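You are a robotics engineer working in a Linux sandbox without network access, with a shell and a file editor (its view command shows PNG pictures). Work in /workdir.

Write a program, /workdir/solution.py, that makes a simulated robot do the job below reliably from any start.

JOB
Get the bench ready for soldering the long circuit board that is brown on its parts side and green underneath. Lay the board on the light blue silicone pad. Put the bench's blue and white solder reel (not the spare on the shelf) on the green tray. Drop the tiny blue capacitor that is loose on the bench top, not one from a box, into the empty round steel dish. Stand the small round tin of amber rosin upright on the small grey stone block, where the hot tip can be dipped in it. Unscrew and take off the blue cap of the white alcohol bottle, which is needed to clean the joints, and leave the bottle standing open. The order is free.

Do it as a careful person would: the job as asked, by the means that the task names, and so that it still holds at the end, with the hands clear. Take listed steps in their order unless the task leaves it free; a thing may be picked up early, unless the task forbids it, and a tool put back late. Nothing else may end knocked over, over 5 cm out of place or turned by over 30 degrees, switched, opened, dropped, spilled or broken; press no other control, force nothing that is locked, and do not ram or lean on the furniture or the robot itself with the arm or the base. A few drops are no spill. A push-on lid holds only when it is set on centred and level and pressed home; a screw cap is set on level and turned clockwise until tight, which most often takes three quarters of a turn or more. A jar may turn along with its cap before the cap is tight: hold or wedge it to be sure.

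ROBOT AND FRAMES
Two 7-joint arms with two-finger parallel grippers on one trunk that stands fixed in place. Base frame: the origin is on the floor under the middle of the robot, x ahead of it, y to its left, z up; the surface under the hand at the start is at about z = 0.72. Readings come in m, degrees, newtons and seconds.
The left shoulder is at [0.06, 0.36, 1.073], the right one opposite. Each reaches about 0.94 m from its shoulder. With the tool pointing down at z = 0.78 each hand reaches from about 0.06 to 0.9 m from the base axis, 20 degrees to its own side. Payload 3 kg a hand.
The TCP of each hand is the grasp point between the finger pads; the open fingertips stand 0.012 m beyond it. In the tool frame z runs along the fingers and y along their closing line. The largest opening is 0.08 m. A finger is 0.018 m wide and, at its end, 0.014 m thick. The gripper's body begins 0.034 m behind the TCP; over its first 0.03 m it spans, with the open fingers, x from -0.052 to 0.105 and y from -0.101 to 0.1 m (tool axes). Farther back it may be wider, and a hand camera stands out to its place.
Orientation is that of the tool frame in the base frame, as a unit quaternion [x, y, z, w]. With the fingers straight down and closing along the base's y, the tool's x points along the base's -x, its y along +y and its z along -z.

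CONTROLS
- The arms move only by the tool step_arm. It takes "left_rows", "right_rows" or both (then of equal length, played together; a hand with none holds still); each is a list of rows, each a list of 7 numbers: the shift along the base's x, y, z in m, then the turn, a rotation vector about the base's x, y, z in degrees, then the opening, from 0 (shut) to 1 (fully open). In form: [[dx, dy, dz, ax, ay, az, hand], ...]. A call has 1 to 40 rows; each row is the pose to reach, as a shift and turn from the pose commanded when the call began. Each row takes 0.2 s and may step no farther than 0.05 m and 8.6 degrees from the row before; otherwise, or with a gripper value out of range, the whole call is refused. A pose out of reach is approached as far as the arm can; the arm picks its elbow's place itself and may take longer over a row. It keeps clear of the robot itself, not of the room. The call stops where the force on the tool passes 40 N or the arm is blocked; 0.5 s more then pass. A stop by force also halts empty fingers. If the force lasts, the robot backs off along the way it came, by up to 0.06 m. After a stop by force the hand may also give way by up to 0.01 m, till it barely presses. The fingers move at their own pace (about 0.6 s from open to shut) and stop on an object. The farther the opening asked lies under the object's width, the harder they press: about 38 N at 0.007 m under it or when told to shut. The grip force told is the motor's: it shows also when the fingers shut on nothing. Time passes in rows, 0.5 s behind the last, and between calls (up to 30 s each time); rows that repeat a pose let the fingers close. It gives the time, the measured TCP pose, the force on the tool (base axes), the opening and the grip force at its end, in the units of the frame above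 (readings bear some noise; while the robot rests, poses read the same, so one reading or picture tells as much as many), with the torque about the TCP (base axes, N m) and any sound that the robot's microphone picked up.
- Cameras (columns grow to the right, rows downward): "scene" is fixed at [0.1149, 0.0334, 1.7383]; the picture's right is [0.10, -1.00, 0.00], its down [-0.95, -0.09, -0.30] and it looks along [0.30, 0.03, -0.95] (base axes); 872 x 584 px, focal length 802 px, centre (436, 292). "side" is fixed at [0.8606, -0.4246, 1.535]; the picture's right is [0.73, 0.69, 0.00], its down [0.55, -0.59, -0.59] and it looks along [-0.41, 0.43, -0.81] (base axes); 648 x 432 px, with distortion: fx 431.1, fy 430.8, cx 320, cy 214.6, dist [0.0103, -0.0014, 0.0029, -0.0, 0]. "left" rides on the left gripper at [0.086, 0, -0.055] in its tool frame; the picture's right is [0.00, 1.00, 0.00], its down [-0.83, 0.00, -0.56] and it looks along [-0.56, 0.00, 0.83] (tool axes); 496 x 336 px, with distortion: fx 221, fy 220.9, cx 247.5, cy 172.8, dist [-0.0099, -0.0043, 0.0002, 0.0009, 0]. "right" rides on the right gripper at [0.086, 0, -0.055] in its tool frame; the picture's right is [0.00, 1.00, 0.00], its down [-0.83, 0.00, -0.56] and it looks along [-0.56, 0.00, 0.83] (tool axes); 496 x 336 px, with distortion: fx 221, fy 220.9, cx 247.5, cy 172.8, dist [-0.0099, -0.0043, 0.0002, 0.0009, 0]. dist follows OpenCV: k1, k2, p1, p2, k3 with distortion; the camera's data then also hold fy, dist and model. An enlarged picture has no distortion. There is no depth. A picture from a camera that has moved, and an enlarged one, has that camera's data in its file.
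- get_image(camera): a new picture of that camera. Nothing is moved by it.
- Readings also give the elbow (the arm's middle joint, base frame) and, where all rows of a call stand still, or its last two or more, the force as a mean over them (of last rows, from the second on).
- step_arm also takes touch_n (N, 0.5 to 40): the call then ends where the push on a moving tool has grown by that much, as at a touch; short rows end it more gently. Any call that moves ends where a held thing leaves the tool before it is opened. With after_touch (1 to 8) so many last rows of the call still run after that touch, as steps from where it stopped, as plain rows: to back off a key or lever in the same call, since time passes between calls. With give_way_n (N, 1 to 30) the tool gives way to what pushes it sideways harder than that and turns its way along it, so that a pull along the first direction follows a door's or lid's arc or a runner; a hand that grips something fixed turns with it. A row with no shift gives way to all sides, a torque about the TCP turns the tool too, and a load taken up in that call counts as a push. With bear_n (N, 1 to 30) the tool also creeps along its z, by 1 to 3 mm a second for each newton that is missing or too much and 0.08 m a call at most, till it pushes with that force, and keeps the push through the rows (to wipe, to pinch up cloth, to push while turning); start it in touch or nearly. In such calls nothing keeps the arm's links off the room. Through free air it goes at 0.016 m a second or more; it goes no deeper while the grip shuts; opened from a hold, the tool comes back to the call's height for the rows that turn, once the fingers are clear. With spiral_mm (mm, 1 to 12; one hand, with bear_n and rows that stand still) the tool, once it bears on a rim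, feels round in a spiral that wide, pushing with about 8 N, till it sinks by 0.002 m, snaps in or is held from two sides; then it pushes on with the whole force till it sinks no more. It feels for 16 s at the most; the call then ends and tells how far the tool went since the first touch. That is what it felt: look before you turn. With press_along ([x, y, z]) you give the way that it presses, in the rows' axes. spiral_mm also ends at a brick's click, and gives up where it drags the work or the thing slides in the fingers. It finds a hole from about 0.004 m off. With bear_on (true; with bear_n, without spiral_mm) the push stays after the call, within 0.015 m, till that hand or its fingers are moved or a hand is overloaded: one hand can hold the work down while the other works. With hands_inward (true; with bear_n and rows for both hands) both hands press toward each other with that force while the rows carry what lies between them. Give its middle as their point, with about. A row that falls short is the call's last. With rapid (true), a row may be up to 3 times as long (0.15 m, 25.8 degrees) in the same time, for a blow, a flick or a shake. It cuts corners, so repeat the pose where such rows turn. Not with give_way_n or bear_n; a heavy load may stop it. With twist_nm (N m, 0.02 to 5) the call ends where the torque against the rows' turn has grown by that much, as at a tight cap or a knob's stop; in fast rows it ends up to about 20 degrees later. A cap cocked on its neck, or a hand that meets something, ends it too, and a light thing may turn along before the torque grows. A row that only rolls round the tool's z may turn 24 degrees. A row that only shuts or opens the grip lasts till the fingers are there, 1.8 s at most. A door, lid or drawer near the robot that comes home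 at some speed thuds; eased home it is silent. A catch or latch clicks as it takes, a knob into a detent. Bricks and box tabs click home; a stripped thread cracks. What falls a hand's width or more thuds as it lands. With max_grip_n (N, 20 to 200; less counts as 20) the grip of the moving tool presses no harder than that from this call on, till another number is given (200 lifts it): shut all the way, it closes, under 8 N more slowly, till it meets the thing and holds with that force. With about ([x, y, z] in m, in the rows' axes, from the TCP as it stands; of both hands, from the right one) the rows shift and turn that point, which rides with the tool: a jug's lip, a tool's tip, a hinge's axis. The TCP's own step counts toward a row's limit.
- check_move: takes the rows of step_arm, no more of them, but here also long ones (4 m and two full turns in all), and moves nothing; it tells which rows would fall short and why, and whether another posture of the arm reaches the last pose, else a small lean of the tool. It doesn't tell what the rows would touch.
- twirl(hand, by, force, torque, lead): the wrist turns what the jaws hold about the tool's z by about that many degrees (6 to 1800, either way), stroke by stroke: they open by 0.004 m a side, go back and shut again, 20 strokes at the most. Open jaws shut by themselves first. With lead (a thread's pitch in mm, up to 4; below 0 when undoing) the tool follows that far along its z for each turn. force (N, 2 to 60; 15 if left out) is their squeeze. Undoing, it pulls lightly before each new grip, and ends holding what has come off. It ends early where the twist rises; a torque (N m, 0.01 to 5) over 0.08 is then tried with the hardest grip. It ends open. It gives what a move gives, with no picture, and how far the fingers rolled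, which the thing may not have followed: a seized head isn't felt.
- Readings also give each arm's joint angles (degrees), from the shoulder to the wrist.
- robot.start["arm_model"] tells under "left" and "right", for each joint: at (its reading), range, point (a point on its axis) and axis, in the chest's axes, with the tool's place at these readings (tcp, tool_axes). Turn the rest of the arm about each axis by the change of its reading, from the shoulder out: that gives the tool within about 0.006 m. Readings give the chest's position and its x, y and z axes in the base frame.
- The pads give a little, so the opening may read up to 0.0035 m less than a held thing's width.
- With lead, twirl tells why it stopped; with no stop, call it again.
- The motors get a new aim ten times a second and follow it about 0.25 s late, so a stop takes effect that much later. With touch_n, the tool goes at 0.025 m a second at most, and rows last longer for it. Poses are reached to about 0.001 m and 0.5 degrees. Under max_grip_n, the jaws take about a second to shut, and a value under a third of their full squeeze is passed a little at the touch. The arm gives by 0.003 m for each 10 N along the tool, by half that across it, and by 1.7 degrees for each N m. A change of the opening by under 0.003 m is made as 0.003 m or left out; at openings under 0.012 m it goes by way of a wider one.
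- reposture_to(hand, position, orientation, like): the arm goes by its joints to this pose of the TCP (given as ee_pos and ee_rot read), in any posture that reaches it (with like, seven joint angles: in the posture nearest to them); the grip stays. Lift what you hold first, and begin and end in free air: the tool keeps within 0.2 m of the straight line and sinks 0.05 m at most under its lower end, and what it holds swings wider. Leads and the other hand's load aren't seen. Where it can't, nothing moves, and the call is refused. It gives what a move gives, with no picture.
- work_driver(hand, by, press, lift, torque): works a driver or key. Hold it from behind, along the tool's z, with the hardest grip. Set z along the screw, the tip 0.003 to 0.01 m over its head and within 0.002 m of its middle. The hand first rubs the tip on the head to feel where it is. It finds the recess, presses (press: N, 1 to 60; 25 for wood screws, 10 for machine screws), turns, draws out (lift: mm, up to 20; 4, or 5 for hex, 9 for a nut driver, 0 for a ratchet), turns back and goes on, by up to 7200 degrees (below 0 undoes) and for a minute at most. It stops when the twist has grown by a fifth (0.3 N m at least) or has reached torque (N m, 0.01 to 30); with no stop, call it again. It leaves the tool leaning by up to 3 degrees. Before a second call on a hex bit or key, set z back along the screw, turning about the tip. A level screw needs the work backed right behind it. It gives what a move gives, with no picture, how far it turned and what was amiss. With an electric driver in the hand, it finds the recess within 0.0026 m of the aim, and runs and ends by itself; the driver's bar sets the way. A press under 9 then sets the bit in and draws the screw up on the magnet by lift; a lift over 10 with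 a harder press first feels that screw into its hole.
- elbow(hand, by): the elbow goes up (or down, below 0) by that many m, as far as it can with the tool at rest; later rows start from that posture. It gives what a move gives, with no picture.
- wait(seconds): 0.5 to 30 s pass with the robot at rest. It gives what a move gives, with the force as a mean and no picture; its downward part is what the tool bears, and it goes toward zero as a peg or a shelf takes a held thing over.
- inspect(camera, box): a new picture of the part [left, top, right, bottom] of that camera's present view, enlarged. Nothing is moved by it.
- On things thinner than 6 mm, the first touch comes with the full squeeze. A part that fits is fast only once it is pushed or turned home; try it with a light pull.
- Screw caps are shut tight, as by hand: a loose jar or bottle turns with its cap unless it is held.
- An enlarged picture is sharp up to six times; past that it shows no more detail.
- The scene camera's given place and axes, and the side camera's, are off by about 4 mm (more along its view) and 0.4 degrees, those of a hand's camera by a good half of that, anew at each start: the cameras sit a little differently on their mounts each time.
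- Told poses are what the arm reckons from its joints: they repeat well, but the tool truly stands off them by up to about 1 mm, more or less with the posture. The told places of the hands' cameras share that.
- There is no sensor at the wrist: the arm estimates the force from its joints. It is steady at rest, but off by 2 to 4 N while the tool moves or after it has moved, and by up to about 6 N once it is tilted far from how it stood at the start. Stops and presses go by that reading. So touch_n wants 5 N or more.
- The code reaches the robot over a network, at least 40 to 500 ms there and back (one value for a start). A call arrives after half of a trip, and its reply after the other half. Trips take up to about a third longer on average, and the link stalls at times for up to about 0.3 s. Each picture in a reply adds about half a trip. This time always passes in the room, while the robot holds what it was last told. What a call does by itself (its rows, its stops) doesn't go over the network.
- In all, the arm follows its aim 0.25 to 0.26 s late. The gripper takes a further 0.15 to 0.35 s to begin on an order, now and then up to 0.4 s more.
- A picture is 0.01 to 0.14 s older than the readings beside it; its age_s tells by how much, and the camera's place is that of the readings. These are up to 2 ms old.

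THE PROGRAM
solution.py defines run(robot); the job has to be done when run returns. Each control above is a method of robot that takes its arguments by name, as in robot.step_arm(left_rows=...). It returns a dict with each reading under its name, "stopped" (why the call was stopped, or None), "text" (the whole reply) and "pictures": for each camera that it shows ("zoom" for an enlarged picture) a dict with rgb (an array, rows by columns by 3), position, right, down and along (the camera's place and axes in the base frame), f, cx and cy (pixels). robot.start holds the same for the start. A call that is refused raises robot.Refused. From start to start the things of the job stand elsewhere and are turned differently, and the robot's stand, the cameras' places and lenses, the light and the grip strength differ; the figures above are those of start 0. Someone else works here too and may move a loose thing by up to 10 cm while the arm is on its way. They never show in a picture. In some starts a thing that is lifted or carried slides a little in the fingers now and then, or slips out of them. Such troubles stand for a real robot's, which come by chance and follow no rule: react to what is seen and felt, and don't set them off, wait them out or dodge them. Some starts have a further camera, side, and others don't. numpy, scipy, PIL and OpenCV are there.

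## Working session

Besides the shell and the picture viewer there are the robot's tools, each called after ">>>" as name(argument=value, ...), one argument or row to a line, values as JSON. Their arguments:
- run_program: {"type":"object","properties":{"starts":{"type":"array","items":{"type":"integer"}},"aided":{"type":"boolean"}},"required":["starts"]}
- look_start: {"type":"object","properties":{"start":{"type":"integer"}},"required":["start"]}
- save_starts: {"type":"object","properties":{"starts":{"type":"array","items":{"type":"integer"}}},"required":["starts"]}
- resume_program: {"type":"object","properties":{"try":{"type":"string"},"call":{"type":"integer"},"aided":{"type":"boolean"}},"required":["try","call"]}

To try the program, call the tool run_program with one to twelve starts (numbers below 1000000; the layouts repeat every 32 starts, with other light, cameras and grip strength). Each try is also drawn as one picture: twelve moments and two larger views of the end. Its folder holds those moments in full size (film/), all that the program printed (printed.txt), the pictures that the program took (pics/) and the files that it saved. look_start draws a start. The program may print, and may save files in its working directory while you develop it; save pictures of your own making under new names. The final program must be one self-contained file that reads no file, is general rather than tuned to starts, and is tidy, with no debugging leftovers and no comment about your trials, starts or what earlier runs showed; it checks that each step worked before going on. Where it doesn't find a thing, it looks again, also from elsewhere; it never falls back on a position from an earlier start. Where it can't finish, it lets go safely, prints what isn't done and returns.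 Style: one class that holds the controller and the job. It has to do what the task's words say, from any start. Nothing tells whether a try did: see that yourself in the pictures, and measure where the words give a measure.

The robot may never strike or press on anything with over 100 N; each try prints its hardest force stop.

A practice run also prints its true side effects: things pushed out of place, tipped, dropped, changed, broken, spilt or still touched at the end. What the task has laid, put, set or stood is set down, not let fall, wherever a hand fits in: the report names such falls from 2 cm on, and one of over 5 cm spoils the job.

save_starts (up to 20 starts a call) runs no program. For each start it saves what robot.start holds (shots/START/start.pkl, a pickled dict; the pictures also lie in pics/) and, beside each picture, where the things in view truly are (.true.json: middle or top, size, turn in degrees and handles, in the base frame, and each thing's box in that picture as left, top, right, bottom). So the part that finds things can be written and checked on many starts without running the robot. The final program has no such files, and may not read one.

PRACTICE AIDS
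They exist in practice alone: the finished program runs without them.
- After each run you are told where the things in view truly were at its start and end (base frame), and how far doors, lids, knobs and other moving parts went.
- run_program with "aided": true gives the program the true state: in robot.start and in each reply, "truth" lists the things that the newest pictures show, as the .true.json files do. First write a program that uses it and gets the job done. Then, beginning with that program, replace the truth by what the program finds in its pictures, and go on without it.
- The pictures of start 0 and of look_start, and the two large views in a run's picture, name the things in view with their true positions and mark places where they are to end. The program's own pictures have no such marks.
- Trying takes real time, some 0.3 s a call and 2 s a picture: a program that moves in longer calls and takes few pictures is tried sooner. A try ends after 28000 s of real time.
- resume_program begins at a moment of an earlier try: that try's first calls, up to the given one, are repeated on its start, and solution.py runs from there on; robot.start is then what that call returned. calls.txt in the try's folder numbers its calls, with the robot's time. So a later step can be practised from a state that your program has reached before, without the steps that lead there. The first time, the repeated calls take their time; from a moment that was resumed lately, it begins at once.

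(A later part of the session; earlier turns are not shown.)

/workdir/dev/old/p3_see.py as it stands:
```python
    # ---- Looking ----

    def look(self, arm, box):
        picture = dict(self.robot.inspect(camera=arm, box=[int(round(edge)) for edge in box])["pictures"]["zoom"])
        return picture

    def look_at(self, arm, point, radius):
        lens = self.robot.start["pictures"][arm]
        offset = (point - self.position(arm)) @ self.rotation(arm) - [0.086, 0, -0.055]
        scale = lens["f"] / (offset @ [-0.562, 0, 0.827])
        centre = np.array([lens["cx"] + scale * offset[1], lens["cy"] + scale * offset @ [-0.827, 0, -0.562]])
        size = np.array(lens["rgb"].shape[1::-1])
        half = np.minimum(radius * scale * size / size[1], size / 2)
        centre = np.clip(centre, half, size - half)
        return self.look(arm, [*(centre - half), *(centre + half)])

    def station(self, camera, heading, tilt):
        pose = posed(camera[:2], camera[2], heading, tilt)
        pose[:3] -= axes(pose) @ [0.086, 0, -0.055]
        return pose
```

```bash
cd /workdir/dev && cat p1_head.py p2_ctrl.py
```

```text
"""Gets the bench ready for soldering: four things are put in place and the alcohol bottle is opened.

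Lengths are in metres and angles in degrees. A tool pose is the array [x, y, z, heading, tilt]: the heading
is the way the hand's camera looks, and the tilt raises the camera's side from fingers-down to level.
A thing is known by its middle (xy), its turn (yaw) and the height of its foot over the bench.
"""
from copy import copy
from itertools import product
from types import SimpleNamespace

import cv2
import numpy as np
from scipy import ndimage
from scipy.optimize import least_squares
from scipy.spatial.transform import Rotation

SIDES = {"left": 1, "right": -1}
OTHER = {"left": "right", "right": "left"}
FULL_OPENING = 0.08
CAMERA_PLACE = np.array([0.086, 0.0, -0.055])
CAMERA_AXES = np.array([[0.0, 1.0, 0.0], [-0.827, 0.0, -0.562], [-0.562, 0.0, 0.827]])

BENCH = 0.72
CRUISE = 1.0
HOVER = 0.085
LIFT = 0.027
CLEARANCE = 0.013
HEADINGS = np.arange(-180.0, 180.0, 15.0)
ATTEMPTS = 8
HANDOVER_MARK = -14.0

# The middle and the half sizes of the part of the bench that the hands reach.
MIDDLE = (0.62, 0.0)
WORKSPACE = (MIDDLE, (0.38, 0.58))

# Poses of the left hand, mirrored for the right one: out of the way, and for looking over the bench.
PARK = (0.33, 0.60, 1.10, 0, 0)
STATIONS = [(0.60, 0.29, 1.14, -90, 0), (0.72, 0.24, 1.14, 0, 5), (0.48, 0.12, 1.12, 0, 20), (0.54, 0.28, 1.14, 75, 5)]

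# Half sizes (one number for a round thing) and heights.
SHAPES = {
    "reel": ((0.0225,), 0.020),
    "tray": ((0.083, 0.062), 0.015),
    "tin": ((0.020,), 0.024),
    "block": ((0.020, 0.018), 0.014),
    "capacitor": ((0.005,), 0.0115),
    "dish": ((0.040,), 0.033),
    "board": ((0.088, 0.025), 0.016),
    "pad": ((0.045, 0.031), 0.008),
    "bottle": ((0.026,), 0.125),
    "cap": ((0.015,), 0.014),
}

# How thick the walls of the hollow things are.
WALLS = {"dish": 0.005, "tray": 0.010}

# For each thing to carry: where it goes, how high it rests there, how far off the middle it may be, and
# where it is held (ahead of the goal, to its left, over it) so that the camera sees the goal past it.
GOALS = {
    "board": SimpleNamespace(name="pad", rest=0.008, leeway=0.018, lookouts=[(0, 0.095, 0.03), (0, -0.095, 0.03)]),
    "reel": SimpleNamespace(name="tray", rest=0.002, leeway=0.028, lookouts=[(0.015, 0, 0.04)]),
    "tin": SimpleNamespace(name="block", rest=0.014, leeway=0.007,
                           lookouts=[(0.052, 0, 0.014), (0.03, 0.05, 0.014), (0.03, -0.05, 0.014), (0.01, 0, 0.045)]),
    "capacitor": SimpleNamespace(name="dish", rest=0.005, leeway=0.030, lookouts=[(0.015, 0, 0.044)]),
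}

# How far over a thing's foot the fingertips end, how much higher they may be stopped and still hold it,
# and the openings before the grip and at the release.
GRIPS = {
    "reel": SimpleNamespace(tips=0.002, slack=0.006, before=0.060, after=0.058),
    "tin": SimpleNamespace(tips=0.004, slack=0.007, before=0.055, after=0.052),
    "capacitor": SimpleNamespace(tips=0.002, slack=0.003, before=0.024, after=0.018),
    "board": SimpleNamespace(tips=0.0, slack=0.0025, before=0.062, after=0.060),
    "cap": SimpleNamespace(tips=0.0, slack=0.003, before=0.046, after=0.042),
}

# The bottle is held from the side while the other hand, leaning away from the holder, turns the cap.
CAP_SEAT = 0.111
CAP_ALONG = -0.0035
HOLD_HEIGHT = 0.065
HOLD_TILT = 85.0
STAND_OFF = 0.06
TURN_TILT = 30.0
HALF_STROKE = 40.0

# A colour is one or more boxes in three tones, given by their ends: red over blue, green over both, and
# brightness. The tones are logarithms, in a picture that is balanced so that the bench has WOOD's colour.
WOOD = np.array([130, 102, 78])
COLOURS = {
    "wood": [(0.30, 0.75, -0.07, 0.10, -0.75, 0.6)],
    "green": [(-1.3, -0.2, 0.22, 1.0, -1.0, 0.3)],
    "light blue": [(-0.46, -0.11, -0.01, 0.14, -0.25, 0.9)],
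    "brown": [(0.8, 2.3, -0.12, 0.42, -0.6, 0.6), (0.08, 0.9, -0.12, 0.03, 0.2, 0.9)],
    "label": [(-1.0, 0.14, -0.1, 0.5, -0.15, 0.9)],
    "cyan": [(-1.2, -0.15, 0.08, 0.6, -0.3, 0.9)],
    "steel": [(-0.1, 0.33, -0.08, 0.09, -1.6, 0.9)],
    "amber": [(0.55, 1.1, -0.02, 0.14, 0.2, 0.9), (0.66, 1.1, 0.0, 0.14, -0.15, 0.9), (0.2, 0.7, -0.02, 0.1, 0.35, 0.9)],
    "grey": [(-0.1, 0.22, -0.07, 0.07, -0.6, 0.28)],
    "navy": [(-1.6, -0.12, -0.3, 0.04, -1.5, 0.3)],
    "silver": [(-0.6, 0.18, -0.14, 0.07, -0.5, 0.9)],
    "blue": [(-1.3, -0.45, -0.14, 0.1, -0.3, 0.7)],
    "white": [(-0.14, 0.22, -0.08, 0.08, -0.15, 0.9)],
}

# The looks of each thing from above. A look has the height of the face, its edges, and bands (colour, from,
# to, the share of that colour which rules the thing out, the share which fits it fully). Edges and bands are
# placed by their distance outside the thing's outline. The capacitor's second look is that of it lying.
LOOKS = {
    "reel": [(0.020, [0, -0.0135], [("label", -1, -0.015, 1, 0), ("label", -0.012, -0.002, 0, 1),
                                    ("label", 0.001, 0.008, 1, 0)])],
    "tray": [(0.015, [0], [("green", -1, -0.003, 0, 1), ("green", 0.004, 0.016, 1, 0)])],
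    "tin": [(0.0235, [0, -0.0025], [("amber", -1, -0.005, 0, 0.8), ("amber", 0, 0.006, 1, 0.1)])],
    "block": [(0.014, [0], [("grey", -1, -0.002, 0, 1), ("wood", 0.003, 0.012, 0, 0.9)])],
    "capacitor": [(0.0115, [0], [("silver", -1, -0.0015, 0, 1), ("navy", -0.001, 0.002, -0.05, 0.1),
                                 ("navy", 0.007, 0.014, 0.12, 0.03), ("ground", 0.005, 0.014, 0.1, 0.75)]),
                  (0.0055, [0.0005], [("navy or silver", -1, -0.0005, 0, 0.9), ("navy", -1, -0.0015, 0.05, 0.45),
                                      ("navy", 0.007, 0.014, 0.12, 0.03), ("ground", 0.005, 0.014, 0.1, 0.75)])],
    "dish": [(0.033, [0], [("steel", -1, -0.002, 0, 0.9), ("wood", 0.002, 0.012, 0, 0.9)])],
    "board": [(0.003, [0], [("brown", -1, -0.001, 0, 0.8), ("brown", 0.002, 0.012, 1, 0)])],
    "pad": [(0.008, [0], [("light blue", -0.005, -0.001, 0, 0.3), ("light blue or brown", -1, -0.002, 0, 0.8),
                          ("light blue", 0.003, 0.012, 1, 0)])],
    "bottle": [(0.097, [0], [("white", -0.01, -0.001, 0, 0.9), ("white", 0.002, 0.01, 1, 0.3)])],
    "cap": [(0.014, [0], [("blue", -1, -0.001, 0, 1), ("blue", 0.002, 0.008, 1, 0)])],
}


def axes(poses):
    """The tool's rotation matrices at these poses."""
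    poses = np.asarray(poses, float)
    angles = (poses[..., 3:] + [0, 180]).reshape(-1, 2)
    return Rotation.from_euler("ZY", angles, degrees=True).as_matrix().reshape(poses.shape[:-1] + (3, 3))


def posed(xy, z, heading, tilt):
    xy = np.asarray(xy, float)
    return np.stack(np.broadcast_arrays(xy[..., 0], xy[..., 1], z, heading, tilt), -1)


def mirrored(pose, arm):
    return np.array(pose, float) * [1, SIDES[arm], 1, SIDES[arm], 1]


def raised(poses, by):
    return poses + np.array([0, 0, by, 0, 0])


def at_height(poses, z):
    return raised(poses * [1, 1, 0, 1, 1], z)


def backed(poses, by):
    """The poses drawn back along the fingers."""
    out = np.array(poses, float)
    out[..., :3] -= by * axes(poses)[..., 2]
    return out


def grasp_pose(name, xy, foot, heading, tilt, along):
    """Where the tool stands to hold a thing `along` from its middle. A tilted tool holds it far out between
    the pads, which adds to the reach."""
    lean = np.radians(tilt)
    height = BENCH + foot + GRIPS[name].tips + 0.009 * np.sin(lean) + 0.012 * np.cos(lean)
    return posed(xy + (along + 0.01 * np.sin(lean)) * direction(heading), height, heading, tilt)


def legs(start, waypoints, pace):
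    """Poses along straight legs through the waypoints, one for each row."""
    poses = [start]
    for waypoint in waypoints:
        change = waypoint - poses[-1]
        count = max(np.linalg.norm(change[:3]) / pace, np.linalg.norm(change[3:]) / 7.5, 1)
        poses.extend(np.linspace(poses[-1], waypoint, int(np.ceil(count)) + 1)[1:])
    return np.array(poses[1:])


def detours(start, end):
    """Ways of three straight legs between two poses: bent to either side, and turning early, evenly or late."""
    asides = (0, 0.03, -0.03, 0.07, -0.07, 0.12, -0.12, 0.19, -0.19)
    across = np.append(direction(bearing(end - start) + 90), [0, 0, 0])
    ways = []
    for first, second, turned in product(asides, asides, ((0.2, 0.8), (0, 1), (1, 1), (0, 0))):
        shares = np.array([[0] * 5, [0.2, 0.2, 0.2, turned[0], 1], [0.8, 0.8, 0.8, turned[1], 1], [1] * 5])
        corners = start + shares * (end - start) + np.outer([0, first, second, 0], across)
        ways.append([np.interp(np.arange(49), [0, 14, 34, 48], column) for column in corners.T])
    return np.swapaxes(ways, 1, 2)


def thinned(way):
    """As few poses of a way as its rows need."""
    kept = [way[0]]
    for pose, following in zip(way[1:], way[2:]):
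        if np.linalg.norm(following[:3] - kept[-1][:3]) > 0.03 or abs(following[3] - kept[-1][3]) > 7.5:
            kept.append(pose)
    return kept + [way[-1]]


def carried(poses, points):
    """Level points, given as ahead of the tool and to its left, for each of the poses."""
    ahead, left = direction(poses[..., None, 3]), direction(poses[..., None, 3] + 90)
    return poses[..., None, :2] + points[:, :1] * ahead + points[:, 1:2] * left


def underside(points):
    """The lowest of the points over each square centimetre."""
    points = points[np.argsort(points[:, 2])]
    return points[np.unique(np.round(points[:, :2], 2), axis=0, return_index=True)[1]]


def direction(angle):
    return np.stack([np.cos(np.radians(angle)), np.sin(np.radians(angle))], -1)


def bearing(way):
    return np.degrees(np.arctan2(way[1], way[0]))


def wrapped(angle, period=360.0):
    return (angle + period / 2) % period - period / 2


def box_points(low, high, step=0.012):
    """Points on the faces of a box."""
    lines = [np.linspace(a, b, int(np.ceil((b - a) / step)) + 1) for a, b in zip(low, high)]
    points = np.stack(np.meshgrid(*lines), -1).reshape(-1, 3)
    return points[((points == low) | (points == high)).any(1)]


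def face_point(name, thing):
    return np.append(thing.xy, BENCH + thing.foot + LOOKS[name][0][0])


def outline_distance(name, thing, xy):
    """Signed level distance from the outline of a thing."""
    half = np.array(SHAPES[name][0])
    offset = xy - thing.xy
    if len(half) == 1:
        return np.linalg.norm(offset, axis=-1) - half[0]
    over = np.abs(offset @ direction([thing.yaw, thing.yaw + 90]).T) - half
    return np.linalg.norm(np.maximum(over, 0), axis=-1) + np.minimum(over.max(-1), 0)


def solid_distance(name, thing, xy):
    """Signed level distance from a thing or, if it is hollow, from its wall."""
    distance = outline_distance(name, thing, xy)
    return np.maximum(distance, -distance - WALLS.get(name, 1.0))


def outline_points(name, margin=0.0):
    """Points round a thing, in its own axes."""
    half = np.array(SHAPES[name][0]) + margin
    if len(half) == 1:
        return half * direction(HEADINGS)
    corners = half * np.array([[1, 1], [-1, 1], [-1, -1], [1, -1]])
    return np.linspace(corners, np.roll(corners, 1, 0), 12, endpoint=False).reshape(-1, 2)


def level_grid(centre, half, cell):
    """A level grid of square cells; its rows run along x and its columns along y."""
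    count = np.ceil(np.broadcast_to(half, 2) / cell).astype(int)
    return SimpleNamespace(origin=np.asarray(centre) - count * cell, cell=cell, shape=tuple(2 * count + 1))


def cell_centres(grid):
    return grid.origin + grid.cell * np.moveaxis(np.indices(grid.shape), 0, -1)


def signed_distance(mask, grid):
    """A function that gives the distance of level points from the marked cells, below zero within them."""
    distance = grid.cell * (ndimage.distance_transform_edt(~mask) - ndimage.distance_transform_edt(mask))
    return lambda xy: ndimage.map_coordinates(
        distance, np.moveaxis((xy - grid.origin) / grid.cell, -1, 0), order=1, mode="nearest")


def colour_share(picture, colour):
    """How far, from 0 to 1, each pixel of a balanced picture has the colour."""
    red, green, blue = np.moveaxis(picture, -1, 0)
    tones = (red - blue, green - (red + blue) / 2, np.maximum(np.maximum(red, green), blue))
    share = 0
    for box in (box for part in colour.split(" or ") for box in COLOURS[part]):
        inside = 1
        for tone, low, high, softness in zip(tones, box[::2], box[1::2], (0.12, 0.05, 0.2)):
            inside = np.minimum(inside, 0.5 + np.minimum(tone - low, high - tone) / softness)
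        share = np.maximum(share, inside)
    return share


def edge_field(picture, faint):
    """Edges as vectors at twice the angle of their normal, of length 1 where the slope is far over `faint`."""
    by_x, by_y = (cv2.Sobel(picture, -1, *order, scale=1 / 8) for order in ((0, 1), (1, 0)))
    xx, yy, xy = ((a * b) @ np.full(3, 1 / 3, np.float32) for a, b in ((by_x, by_x), (by_y, by_y), (by_x, by_y)))
    strength = xx + yy + faint ** 2
    return [(xx - yy) / strength, 2 * xy / strength]


def correlated(layer, kernel):
    return cv2.filter2D(layer, -1, kernel.astype(np.float32), borderType=cv2.BORDER_CONSTANT)


class BenchJob:
    """The controller of both arms and the job that they do."""

    def __init__(self, robot):
        self.robot = robot
        self.reading = robot.start
        self.chain = {arm: self.read_chain(arm) for arm in SIDES}
        self.command = {arm: (self.position(arm), self.rotation(arm)) for arm in SIDES}
        self.opening = {arm: self.width(arm) for arm in SIDES}
        self.camera = {arm: robot.get_image(camera=arm)["pictures"][arm] for arm in SIDES}
        self.mount = {arm: np.zeros(6) for arm in SIDES}
        self.balance = {}
        self.things = {}
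        self.clutter = []
        self.bare = self.inland = None
        self.load = None
        self.failed = []
        self.missed = []
        self.surveys = 0
        self.uncapped = False

    # ---- Readings ----

    def position(self, arm):
        return np.array(self.reading[arm + "_ee_pos"])

    def rotation(self, arm):
        return Rotation.from_quat(self.reading[arm + "_ee_rot"]).as_matrix()

    def pose(self, arm, near=0.0):
        """The measured pose, with the heading counted within half a turn of `near`."""
        frame = self.rotation(arm)
        heading = bearing([frame[1, 1], -frame[0, 1]])
        return np.array([*self.position(arm), near + wrapped(heading - near), bearing([-frame[2, 2], frame[2, 0]])])

    def joints(self, arm):
        return np.radians(self.reading[arm + "_joint angles"])

    def width(self, arm):
        return self.reading[arm + "_gripper_width"]

    def holds(self, arm, name):
        return -0.005 < self.width(arm) - 2 * SHAPES[name][0][-1] < 0.004

    def loaded(self):
        """Whether the thing that was picked up is still between the fingers, once they have come to rest."""
        if self.load and not self.holds(self.load.arm, self.load.name):
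            self.reading = self.robot.wait(seconds=1.0)
            if self.width(self.load.arm) < 0.003:
                self.load = None
        return self.load is not None

    # ---- Kinematics ----

    def read_chain(self, arm):
        model = self.robot.start["arm_model"][arm]
        chest = np.array(self.robot.start["chest position"])
        axis = np.array(model["axis"])
        axis /= np.linalg.norm(axis, axis=1, keepdims=True)
        limits = np.radians(model["range"])
        limits[3, 0] = np.radians(27)  # The arm is fully stretched here.
        return SimpleNamespace(
            at=np.radians(model["at"]), limits=limits, point=model["point"] + chest, axis=axis,
            cross=np.array([np.cross(np.eye(3), a) for a in axis]), tcp=model["tcp"] + chest,
            frame=Rotation.from_matrix(np.transpose(model["tool_axes"])).as_matrix())

    def forward(self, arm, joints):
        """For rows of joint angles: the TCP, the tool's axes, and each joint's point and axis."""
        chain = self.chain[arm]
        turn, shift = np.tile(np.eye(3), (len(joints), 1, 1)), np.zeros((len(joints), 3))
        points, hinges = [], []
        for i, cross in enumerate(chain.cross):
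            points.append(turn @ chain.point[i] + shift)
            hinges.append(turn @ chain.axis[i])
            angle = (joints[:, i] - chain.at[i])[:, None, None]
            turn = turn @ (np.eye(3) + np.sin(angle) * cross + (1 - np.cos(angle)) * (cross @ cross))
            shift = points[-1] - turn @ chain.point[i]
        return turn @ chain.tcp + shift, turn @ chain.frame, np.stack(points, 1), np.stack(hinges, 1)

    def inverse(self, arm, poses, joints):
        """Joint angles for the poses, from the given ones on and without rolling the upper arm, and the ease
        of each: the degrees left to the nearest joint limit, or minus the millimetres by which it misses."""
        low, high = self.chain[arm].limits.T
        frames = axes(poses)
        for _ in range(40):
            tcp, frame, points, hinges = self.forward(arm, joints)
            twist = Rotation.from_matrix(frames @ frame.swapaxes(1, 2)).as_rotvec()
            error = np.hstack([poses[:, :3] - tcp, 0.25 * twist])
            effects = np.concatenate([np.cross(hinges, tcp[:, None] - points), 0.25 * hinges], 2)
            effects[:, 2] = 0
            normal = effects.swapaxes(1, 2) @ effects + 1e-4 * np.eye(6)
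            step = (effects @ np.linalg.solve(normal, error[..., None]))[..., 0]
            joints = np.clip(joints + step / np.maximum(1, np.abs(step).max(1, keepdims=True) / 0.4), low, high)
        missed = 1000 * np.linalg.norm(error, axis=1)
        spare = np.degrees(np.minimum(joints - low, high - joints).min(1))
        spare = np.minimum(spare, 60 + 2 * poses[:, 4] - np.degrees(np.abs(joints[:, 4])))  # No flipped wrist.
        return joints, np.where(missed < 1, spare, -missed)

    def postures(self, arm, poses):
        """The easiest elbow-up posture for each pose, and its ease."""
        chain = self.chain[arm]
        seeds = np.radians([[0, 25, 0, 115, roll, 60, spin] for roll in (-70, 0, 70) for spin in (-150, -45, 60)])
        wrist = backed(poses, 0.2)[:, :2] - chain.point[0, :2]
        joints = np.tile(seeds, (len(poses), 1))
        joints[:, 0] = np.repeat(np.arctan2(wrist[:, 1], wrist[:, 0]) * chain.axis[0, 2], len(seeds))
        joints, ease = self.inverse(arm, np.repeat(poses, len(seeds), 0), joints)
        best = ease.reshape(len(poses), -1).argmax(1) + len(seeds) * np.arange(len(poses))
        return joints[best], ease[best]

    def descents(self, arm, poses, stand_off):
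        """For poses at the bench that are come to from above: the postures there and aloft, and their ease."""
        low, ease = self.postures(arm, poses)
        aloft, ease_aloft = self.inverse(arm, at_height(backed(poses, stand_off), CRUISE), low)
        return low, aloft, np.minimum(ease, ease_aloft)

    def heading_change(self, arm, start, end):
        """How far, and which way round, the heading turns between two postures."""
        frames = self.forward(arm, np.linspace(start, end, 12))[1]
        heading = np.unwrap(np.arctan2(-frames[:, 0, 1], frames[:, 1, 1]))
        return np.degrees(heading[-1] - heading[0])

    def spin(self, arm, turns):
        """The changes of the joint angles that turn the heading by so much with the last joint alone."""
        chain = self.chain[arm]
        return np.outer(np.radians(turns), np.eye(7)[6]) * -np.sign(chain.axis[6] @ chain.frame[:, 2])

    # ---- Free space ----

    @staticmethod
    def hand_points(poses, opening):
        """Points on the fingers, the gripper's body, its camera and the wrist at each pose."""
        half = opening / 2
        finger = np.vstack([box_points([-0.009, half - 0.004, -0.006], [0.009, half + 0.014, 0.012], 0.006),
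                            box_points([-0.011, half + 0.010, -0.034], [0.011, half + 0.027, -0.018])])
        wrist = [[*(0.045 * way), z] for way in direction(HEADINGS) for z in np.arange(-0.107, -0.26, -0.025)]
        points = np.vstack([
            finger, finger * [1, -1, 1], wrist,
            box_points([-0.020, -0.103, -0.112], [0.020, 0.103, -0.034], 0.016),
            box_points([-0.053, -0.016, -0.081], [-0.028, 0.016, -0.045]),
            box_points([0.030, -0.005, -0.090], [0.077, 0.005, -0.070], 0.02),
            box_points([0.077, -0.013, -0.081], [0.110, 0.013, -0.048]),
            box_points([-0.036, -0.090, -0.150], [0.036, 0.090, -0.110], 0.025)])
        return poses[..., None, :3] + points @ axes(poses).swapaxes(-1, -2)

    @staticmethod
    def load_points(name, poses, along):
        """Points round the foot of a thing that is held at each of these poses, which share one tilt."""
        tool = grasp_pose(name, np.zeros(2), 0, 0, poses[..., 4].mean(), along)
        xy = carried(poses, outline_points(name) - tool[:2])
        return posed(xy, poses[..., None, 2] - tool[2] + BENCH, 0, 0)[..., :3]

    def arm_balls(self, arm, joints):
        """Centres of balls of 0.055 m radius that cover the wrist, the forearm and the elbow."""
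        tcp, frame, points, hinges = self.forward(arm, joints)
        wrist, forearm, across = points[:, 4], points[:, 3] - points[:, 4], SIDES[arm] * hinges[:, 5]
        balls = [wrist + share * forearm for share in (0, 0.4, 0.6, 0.8, 1)]
        balls += [wrist - 0.08 * across, wrist + 0.2 * forearm - 0.07 * across]
        return np.stack(balls + [tcp - back * frame[..., 2] for back in (0.16, 0.24)], 1)

    def arm_gap(self, joints):
        """For rows of joint angles of both arms: how far each arm stays from the other arm and its hand."""
        least = 1.0
        for arm in SIDES:
            tcp, frame = self.forward(arm, joints[arm])[:2]
            ends = np.array([[0, 0.1, -0.07], [0, -0.1, -0.07], [0, 0.08, -0.13], [0, -0.08, -0.13], [0.1, 0, -0.065]])
            hand = tcp[:, None] + ends @ frame.swapaxes(1, 2)
            others = self.arm_balls(OTHER[arm], joints[OTHER[arm]])[:, None]
            for own, thickness in ((self.arm_balls(arm, joints[arm]), 0.15), (hand, 0.085)):
                least = np.minimum(least, np.linalg.norm(own[:, :, None] - others, axis=-1).min((1, 2)) - thickness)
        return least

    def obstacles(self, xy, skip):
        """For the things, the clutter and the robot's own stand: how far beside it each level point is, its
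        height, and how sure that height is."""
        found = [(solid_distance(name, thing, xy), thing.foot + SHAPES[name][1], 1.0)
                 for name, thing in self.things.items() if name in WALLS or name not in skip]
        return found + [(distance(xy), top, 0.3) for distance, top in self.clutter] + [(xy[..., 0] - 0.18, 0.04, 1.0)]

    def gap(self, points, skip=()):
        """The least distance of each set of points from the obstacles."""
        height = points[..., 2] - BENCH
        least = np.ones(points.shape[:-2])
        for beside, top, sureness in self.obstacles(points[..., :2], skip):
            over = height - top
            distance = np.hypot(np.maximum(beside, 0), np.maximum(over, 0))
            least = np.minimum(least, (distance + sureness * np.minimum(np.maximum(beside, over), 0)).min(-1))
        return least

    # ---- Motion ----

    def resync(self, arm):
        self.command[arm] = (self.position(arm), self.rotation(arm))

    def play(self, arm, places, frames, **guard):
        """Plays a row for each place and orientation of the tool; False if the tool did not get through."""
        for first in range(0, len(places), 20):
            part = slice(first, first + 20)
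            place, frame = self.command[arm]
            turns = Rotation.from_matrix(frames[part] @ frame.T).as_rotvec(degrees=True)
            rows = np.hstack([places[part] - place, turns])
            lead = int(max(np.linalg.norm(rows[0, :3]) / 0.049, np.linalg.norm(rows[0, 3:]) / 8.4))
            rows = np.vstack([np.linspace(0, rows[0], lead + 2)[1:-1], rows, rows[-1:]])
            hand = np.full((len(rows), 1), min(1.0, self.opening[arm] / FULL_OPENING))
            self.reading = self.robot.step_arm(**{arm + "_rows": np.hstack([rows, hand]).tolist()}, **guard)
            place, frame = self.command[arm] = places[part][-1], frames[part][-1]
            arrived = (not self.reading["stopped"] and np.linalg.norm(self.position(arm) - place) < 0.01
                       and Rotation.from_matrix(self.rotation(arm) @ frame.T).magnitude() < np.radians(5))
            if not arrived or "out of reach" in self.reading["text"]:
                self.resync(arm)
            if not arrived:
                return False
        return True

    def move(self, arm, *waypoints, pace=0.03, **guard):
        """Takes the tool straight through the waypoints, by `pace` at most in a row."""
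        poses = legs(self.pose(arm, waypoints[0][3]), waypoints, pace)
        return self.play(arm, poses[:, :3], axes(poses), **guard)

    def creep(self, arm, *waypoints):
        """A slow move that ends at a touch."""
        return self.move(arm, *waypoints, pace=0.01, touch_n=10)

    def feel_down(self, arm, pose, past=0.0):
        """Lowers the tool gently to `past` below the pose, or to a touch. Tells how far over the pose it ends."""
        for _ in range(3):
            before = self.position(arm)[2]
            if self.move(arm, raised(pose, -past), pace=0.002, touch_n=5):
                break
            if self.position(arm)[2] < pose[2] + 0.0015 or self.position(arm)[2] > before - 0.0007:
                break
        return self.position(arm)[2] - pose[2]

    def grip(self, arm, opening):
        self.opening[arm] = opening
        row = [0, 0, 0, 0, 0, 0, opening / FULL_OPENING]
        self.reading = self.robot.step_arm(**{arm + "_rows": [row] * 3})
        if self.reading["stopped"]:
            self.resync(arm)

    def rise(self, arm):
        """Lifts the hand over everything on the bench."""
        if self.position(arm)[2] < CRUISE - 0.03:
            self.move(arm, at_height(self.pose(arm), CRUISE), pace=0.04)

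    def sweep(self, arm, joints):
        """Takes the hand the way it goes when all joints turn evenly, if that keeps clear of the other arm."""
        way = np.linspace(self.joints(arm), joints, 600)
        if self.arm_gap({arm: way[60::20], OTHER[arm]: self.joints(OTHER[arm])[None]}).min() < 0:
            return False
        places, frames = self.forward(arm, way)[:2]
        places[:, 2] = np.maximum(places[:, 2], min(places[0, 2], places[-1, 2]))
        turns = np.degrees(Rotation.from_matrix(frames[1:] @ frames[:-1].swapaxes(1, 2)).magnitude())
        rows = np.cumsum(np.maximum(np.linalg.norm(np.diff(places, axis=0), axis=1) / 0.03, turns / 7))
        keep = np.append(np.searchsorted(rows, np.arange(1, rows[-1])), -1)
        return self.play(arm, places[keep], frames[keep])

    def swing(self, arm, pose, joints=None):
        """Takes the empty hand to a pose high over the bench; False unless the arm ends in the posture meant."""
        self.rise(arm)
        if joints is None:
            joints = self.postures(arm, pose[None])[0][0]
        try:
            self.reading = self.robot.reposture_to(
                hand=arm, position=pose[:3].tolist(), like=np.degrees(joints).tolist(),
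                orientation=Rotation.from_matrix(axes(pose)).as_quat().tolist())
            self.resync(arm)
            arrived = not self.reading["stopped"]
        except self.robot.Refused:
            arrived = self.sweep(arm, joints)
        balls = self.arm_balls(arm, np.array([joints, self.joints(arm)]))
        return arrived and np.abs(balls[0] - balls[1]).max() < 0.12 and abs(joints[6] - self.joints(arm)[6]) < 1.5

    def parked(self, arm):
        return np.linalg.norm(self.position(arm) - mirrored(PARK, arm)[:3]) < 0.03

    def park(self, arm):
        if not self.parked(arm):
            self.swing(arm, mirrored(PARK, arm))
        return self.parked(arm)

    def approach(self, arm, pose, joints):
        """Brings the empty hand down to a pose from above, slowly from the height of the tallest thing on."""
        careful = at_height(pose, max(pose[2], BENCH + 0.135))
        return (self.swing(arm, at_height(pose, CRUISE), joints) and self.move(arm, careful)
                and (careful[2] == pose[2] or self.creep(arm, pose)))
```

```bash
cd /workdir/dev && cat p3_see.py
```

```text
    # ---- Looking ----

    def look(self, arm, box):
        """A view: an enlarged picture from a hand's camera, its geometry, and which of its pixels count."""
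        picture = self.robot.inspect(camera=arm, box=[int(edge) for edge in box])["pictures"]["zoom"]
        lens = np.array([[picture["f"], 0, picture["cx"] - 0.5], [0, picture["f"], picture["cy"] - 0.5], [0, 0, 1]])
        return SimpleNamespace(
            arm=arm, rgb=picture["rgb"], clear=np.ones(picture["rgb"].shape[:2], np.uint8), lens=lens,
            place=np.array(picture["position"]), axes=np.array([picture[way] for way in ("right", "down", "along")]))

    def look_at(self, arm, point, radius):
        camera = self.camera[arm]
        offset = CAMERA_AXES @ ((point - self.position(arm)) @ self.rotation(arm) - CAMERA_PLACE)
        size, scale = np.array(camera["rgb"].shape[1::-1]), camera["f"] / max(offset[2], 0.02)
        half = size * min(radius * scale / size[1], 0.5)
        centre = np.clip([camera["cx"], camera["cy"]] + scale * offset[:2], half, size - half)
        return self.look(arm, [*(centre - half), *(centre + half)])

    def optics(self, view):
        """The camera's place, put right for how it sits on its mount, and the matrix that projects from there."""
        mount = self.mount[view.arm]
        return view.place + mount[:3] @ view.axes, view.lens @ Rotation.from_rotvec(mount[3:]).as_matrix() @ view.axes

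    def pixels(self, view, points):
        place, projection = self.optics(view)
        rays = (points - place) @ projection.T
        return rays[..., :2] / np.maximum(rays[..., 2:], 0.02)

    def without(self, views, name, thing):
        """The views with the pixels that a thing covers left out."""
        if thing is None:
            return views
        outline = thing.xy + outline_points(name, 0.004) @ direction([thing.yaw, thing.yaw + 90])
        points = np.vstack([posed(outline, BENCH + z, 0, 0)[:, :3] for z in (0, thing.foot + SHAPES[name][1])])
        views = [copy(view) for view in views]
        for view in views:
            hull = cv2.convexHull(self.pixels(view, points).astype(np.int32))
            view.clear = cv2.fillConvexPoly(view.clear.copy(), hull, 0)
        return views

    def evidence(self, views, grid, height, colours):
        """Maps of what the views show in a level plane: how many see each cell, and their mean of the two
        parts of the edge field and of each colour."""
        layers = np.zeros((3 + len(colours), *grid.shape), np.float32)
        for view in views:
            place, projection = self.optics(view)
            corner = np.append(grid.origin, BENCH + height) - place
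            warp = projection @ np.column_stack([[0, grid.cell, 0], [grid.cell, 0, 0], corner])
            seen = cv2.erode(cv2.warpPerspective(view.clear, warp, grid.shape[::-1], flags=cv2.WARP_INVERSE_MAP), None)
            left, top, width, depth = cv2.boundingRect(seen)
            if not width:
                continue
            cells_per_pixel = -corner[2] / view.lens[0, 0] / grid.cell
            picture = np.log((view.rgb * self.balance[view.arm] + 8) / np.float32(WOOD[0] + 8))
            picture = cv2.warpPerspective(
                cv2.GaussianBlur(picture, (0, 0), max(0.6, 0.45 / cells_per_pixel)),
                warp @ [[1, 0, left], [0, 1, top], [0, 0, 1]], (width, depth),
                flags=cv2.WARP_INVERSE_MAP | cv2.INTER_LINEAR, borderMode=cv2.BORDER_REPLICATE)
            shown = [np.ones((depth, width)), *edge_field(picture, 0.03 / max(1, cells_per_pixel))]
            shown += [colour_share(picture, colour) for colour in colours]
            part = np.s_[..., top:top + depth, left:left + width]
            layers[part] += seen[part] * np.array(shown, np.float32)
        layers[1:] /= np.maximum(layers[0], 1)
        return layers

    def match(self, name, views, grid, foot, yaws, shade):
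        """For each cell of the grid: how well, from 0 to 1, the thing fits there, and at which of the yaws.
        Wrong colours leave the share `shade` of a fit."""
        best, best_yaw = np.zeros(grid.shape), np.zeros(grid.shape)
        for height, edges, bands in LOOKS[name]:
            colours = [band[0].replace("ground", "steel" if foot else "wood") for band in bands]
            seen, edge_x, edge_y, *layers = self.evidence(views, grid, foot + height, colours)
            for layer, (*_, wrong, right) in zip(layers, bands):
                layer[:] = np.where(seen, (layer - wrong) / (right - wrong), 0.7)  # What is out of sight may well fit.
            around = cell_centres(level_grid([0, 0], np.linalg.norm(SHAPES[name][0]) + bands[-1][2], grid.cell))
            for yaw in yaws if len(SHAPES[name][0]) == 2 else [0.0]:
                distance = outline_distance(name, SimpleNamespace(xy=0, yaw=yaw), around)
                x, y = np.gradient(distance / grid.cell)
                line = sum(np.exp(-((distance - edge) / (0.8 * grid.cell)) ** 2) for edge in edges)
                line /= line.sum()
                fit = correlated(edge_x, line * (x * x - y * y)) + correlated(edge_y, line * 2 * x * y)
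                for layer, (_, inner, outer, *_) in zip(layers, bands):
                    band = (distance > inner) & (distance < outer)
                    fit *= np.clip(correlated(layer, band / band.sum()), shade, 1)
                best_yaw[fit > best] = yaw
                best = np.maximum(best, fit)
        return best, best_yaw

    def find(self, name, views, centre, half, foot=0.0, least=0.25, shade=0.0):
        """The thing at its best fit within `half` of the centre, or None if no fit there reaches `least`."""
        radius, cell = np.linalg.norm(SHAPES[name][0]), np.clip(SHAPES[name][0][-1] / 8, 0.0015, 0.004)
        step = np.degrees(2 * cell / radius)
        coarse = level_grid(centre, np.add(half, radius + 0.016), cell)
        fits, yaws = self.match(name, views, coarse, foot, np.arange(0, 180, step), shade)
        places = cell_centres(coarse)
        fits[(np.abs(places - centre) > np.add(half, cell)).any(-1)] = 0
        peaks = np.argwhere((fits == ndimage.maximum_filter(fits, 9)) & (fits > max(least, fits.max()) / 3))
        found = []
        for peak in sorted(map(tuple, peaks), key=lambda cell_index: -fits[cell_index])[:8]:
            fine = level_grid(places[peak], radius + 0.02, cell / 3)
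            fit, yaw = self.match(name, views, fine, foot, yaws[peak] + step * np.linspace(-1, 1, 9), shade)
            top = np.unravel_index(fit.argmax(), fit.shape)
            found.append(SimpleNamespace(xy=cell_centres(fine)[top], yaw=yaw[top], foot=foot, fit=fit[top]))
        thing = max((thing for thing in found if thing.fit > least), key=lambda thing: thing.fit, default=None)
        if thing and name == "reel":
            # The reel's yaw points to the cyan side of its label, where the end of the wire sticks out.
            label = level_grid(thing.xy, 0.016, 0.001)
            cyan = self.evidence(views, label, foot + SHAPES[name][1], ["cyan"])[3]
            thing.yaw = bearing((cyan[..., None] * (cell_centres(label) - thing.xy)).sum((0, 1)))
        return thing

    def confirm(self, arm, name, within=None, adopt=True):
        """Whether a close look shows a thing where it was; with `adopt`, its place is taken from this look.
        A thing that was missed here before, and that a survey has found here since, counts as there."""
        thing = self.things[name]
        view = self.look_at(arm, face_point(name, thing), SHAPES[name][0][0] + 0.03)
        found = self.find(name, [view], thing.xy, 0.025, thing.foot, least=0.12, shade=0.33)
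        if found and np.linalg.norm(found.xy - thing.xy) < (within or max(0.01, SHAPES[name][0][0] / 4)):
            if adopt:
                self.things[name] = found
            return True
        self.missed.append((name, thing.xy, self.surveys))
        return any(other == name and np.linalg.norm(xy - thing.xy) < 0.005 and surveys < self.surveys
                   for other, xy, surveys in self.missed)

    def recognise(self, views):
        """Finds all things anew. A goal that is hidden under its thing keeps the place where it was last seen."""
        found = {"cap": self.find("cap", views, *WORKSPACE, CAP_SEAT)}
        if found["cap"]:
            found["bottle"] = SimpleNamespace(xy=found["cap"].xy, yaw=0.0, foot=0.0)
        else:
            found["bottle"] = self.find("bottle", views, *WORKSPACE)
            found["cap"] = self.find("cap", views, *WORKSPACE)
        for name, thing in found.items():
            views = self.without(views, name, thing)
        for name, goal in GOALS.items():
            found[goal.name] = self.find(goal.name, views, *WORKSPACE)
            support = found[goal.name] or self.things.get(goal.name)
            on_top = support and self.find(name, views, support.xy, SHAPES[goal.name][0][0], goal.rest)
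            if on_top and outline_distance(goal.name, support, on_top.xy) < 0:
                found[name], found[goal.name] = on_top, support
            else:
                found[name] = self.find(name, views, *WORKSPACE)
            views = self.without(views, name, found[name])
        self.things = {name: thing for name, thing in found.items() if thing}

    def calibrate(self, views):
        """Finds how the cameras sit on their mounts, so that all views agree on where the things are."""
        names = [name for name in ("reel", "tin", "block", "capacitor", "dish", "pad", "cap") if name in self.things]
        marks = []
        for view, (index, name) in product(views, enumerate(names)):
            thing = self.things[name]
            found = self.find(name, [view], thing.xy, 0.008, thing.foot, least=0.55)
            if found:
                marks.append((view, index, face_point(name, thing), self.pixels(view, face_point(name, found))))

        def misfit(values):
            mounts, shifts = values[:12].reshape(2, 6), values[12:].reshape(-1, 2)
            self.mount = dict(zip(SIDES, mounts))
            errors = [(self.pixels(view, point + [*shifts[index], 0]) - pixel) / 0.6
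                      for view, index, point, pixel in marks]
            return np.concatenate([*errors, *(mounts / [0.002, 0.002, 0.003, 0.003, 0.003, 0.004]), values[12:] / 0.05])

        values = least_squares(misfit, np.zeros(12 + 2 * len(names)), x_scale=0.003, loss="soft_l1").x
        self.mount = dict(zip(SIDES, values[:12].reshape(2, 6)))

    def map_bench(self, views):
        """Maps the bench's edge, its bare wood, and the clutter on it: all is taken as low, what is broad as tall."""
        for name, thing in self.things.items():
            views = self.without(views, name, thing)
        grid = level_grid(WORKSPACE[0], np.add(WORKSPACE[1], 0.1), 0.002)
        seen, _, _, wood = self.evidence(views, grid, 0.003, ["wood"])
        parts = ndimage.label(ndimage.binary_opening(wood > 0.7, iterations=6))[0]
        broad = (parts > 0) & (np.bincount(parts.ravel())[parts] * grid.cell ** 2 > 0.008)
        front = cv2.findNonZero((broad & (cell_centres(grid)[..., 0] < 0.7)).astype(np.uint8))
        bench = np.logical_or.accumulate(cv2.fillConvexPoly(np.zeros(grid.shape), cv2.convexHull(front), 1) > 0)
        behind_edge = ndimage.binary_erosion(bench, iterations=8)
        clutter = ndimage.binary_opening(behind_edge & (seen > 0) & (wood < 0.5), np.ones((2, 2)))
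        tall = ndimage.binary_opening(ndimage.binary_closing(clutter, iterations=2), iterations=6)
        tall = ndimage.binary_dilation(tall, iterations=6, mask=clutter)
        self.clutter = [(signed_distance(clutter, grid), 0.009), (signed_distance(tall, grid), 0.055)]
        self.bare = signed_distance(~bench | (wood < 0.5), grid)
        self.inland = signed_distance(~bench, grid)

    def survey(self):
        """Looks over the bench with both hands, from somewhat other places each time."""
        shift = np.append(0.03 * direction(137.5 * self.surveys), [0, 0, 0])
        views = []
        for arm in sorted(SIDES, key=self.parked):
            if not (self.park(OTHER[arm]) or self.park(arm) and self.park(OTHER[arm])):
                continue
            rows, columns = self.camera[arm]["rgb"].shape[:2]
            own = []
            for station in STATIONS:
                self.swing(arm, mirrored(station, arm) + shift)
                own += [self.look(arm, [left, 0, left + 2 * columns / 3, 2 * rows / 3]) for left in (0, columns / 3)]
            self.balance.setdefault(arm, (WOOD / self.wood_colour(own)).astype(np.float32))
            views += own
        if views:
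            if not self.surveys:
                self.recognise(views)
                self.calibrate(views)
            self.recognise(views)
            self.map_bench(views)
            self.surveys += 1

    def wood_colour(self, views):
        """The colour that most of the bench in front of the robot has."""
        xy = cell_centres(level_grid([0.57, 0.0], [0.15, 0.3], 0.01)).reshape(-1, 2)
        colours = []
        for view in views:
            pixels = self.pixels(view, posed(xy, BENCH, 0, 0)[:, :3])
            column, row = pixels[((pixels > 0) & (pixels < view.clear.shape[::-1])).all(1)].astype(int).T
            colours.append(view.rgb[row, column])
        return np.median(np.vstack(colours), 0)
```

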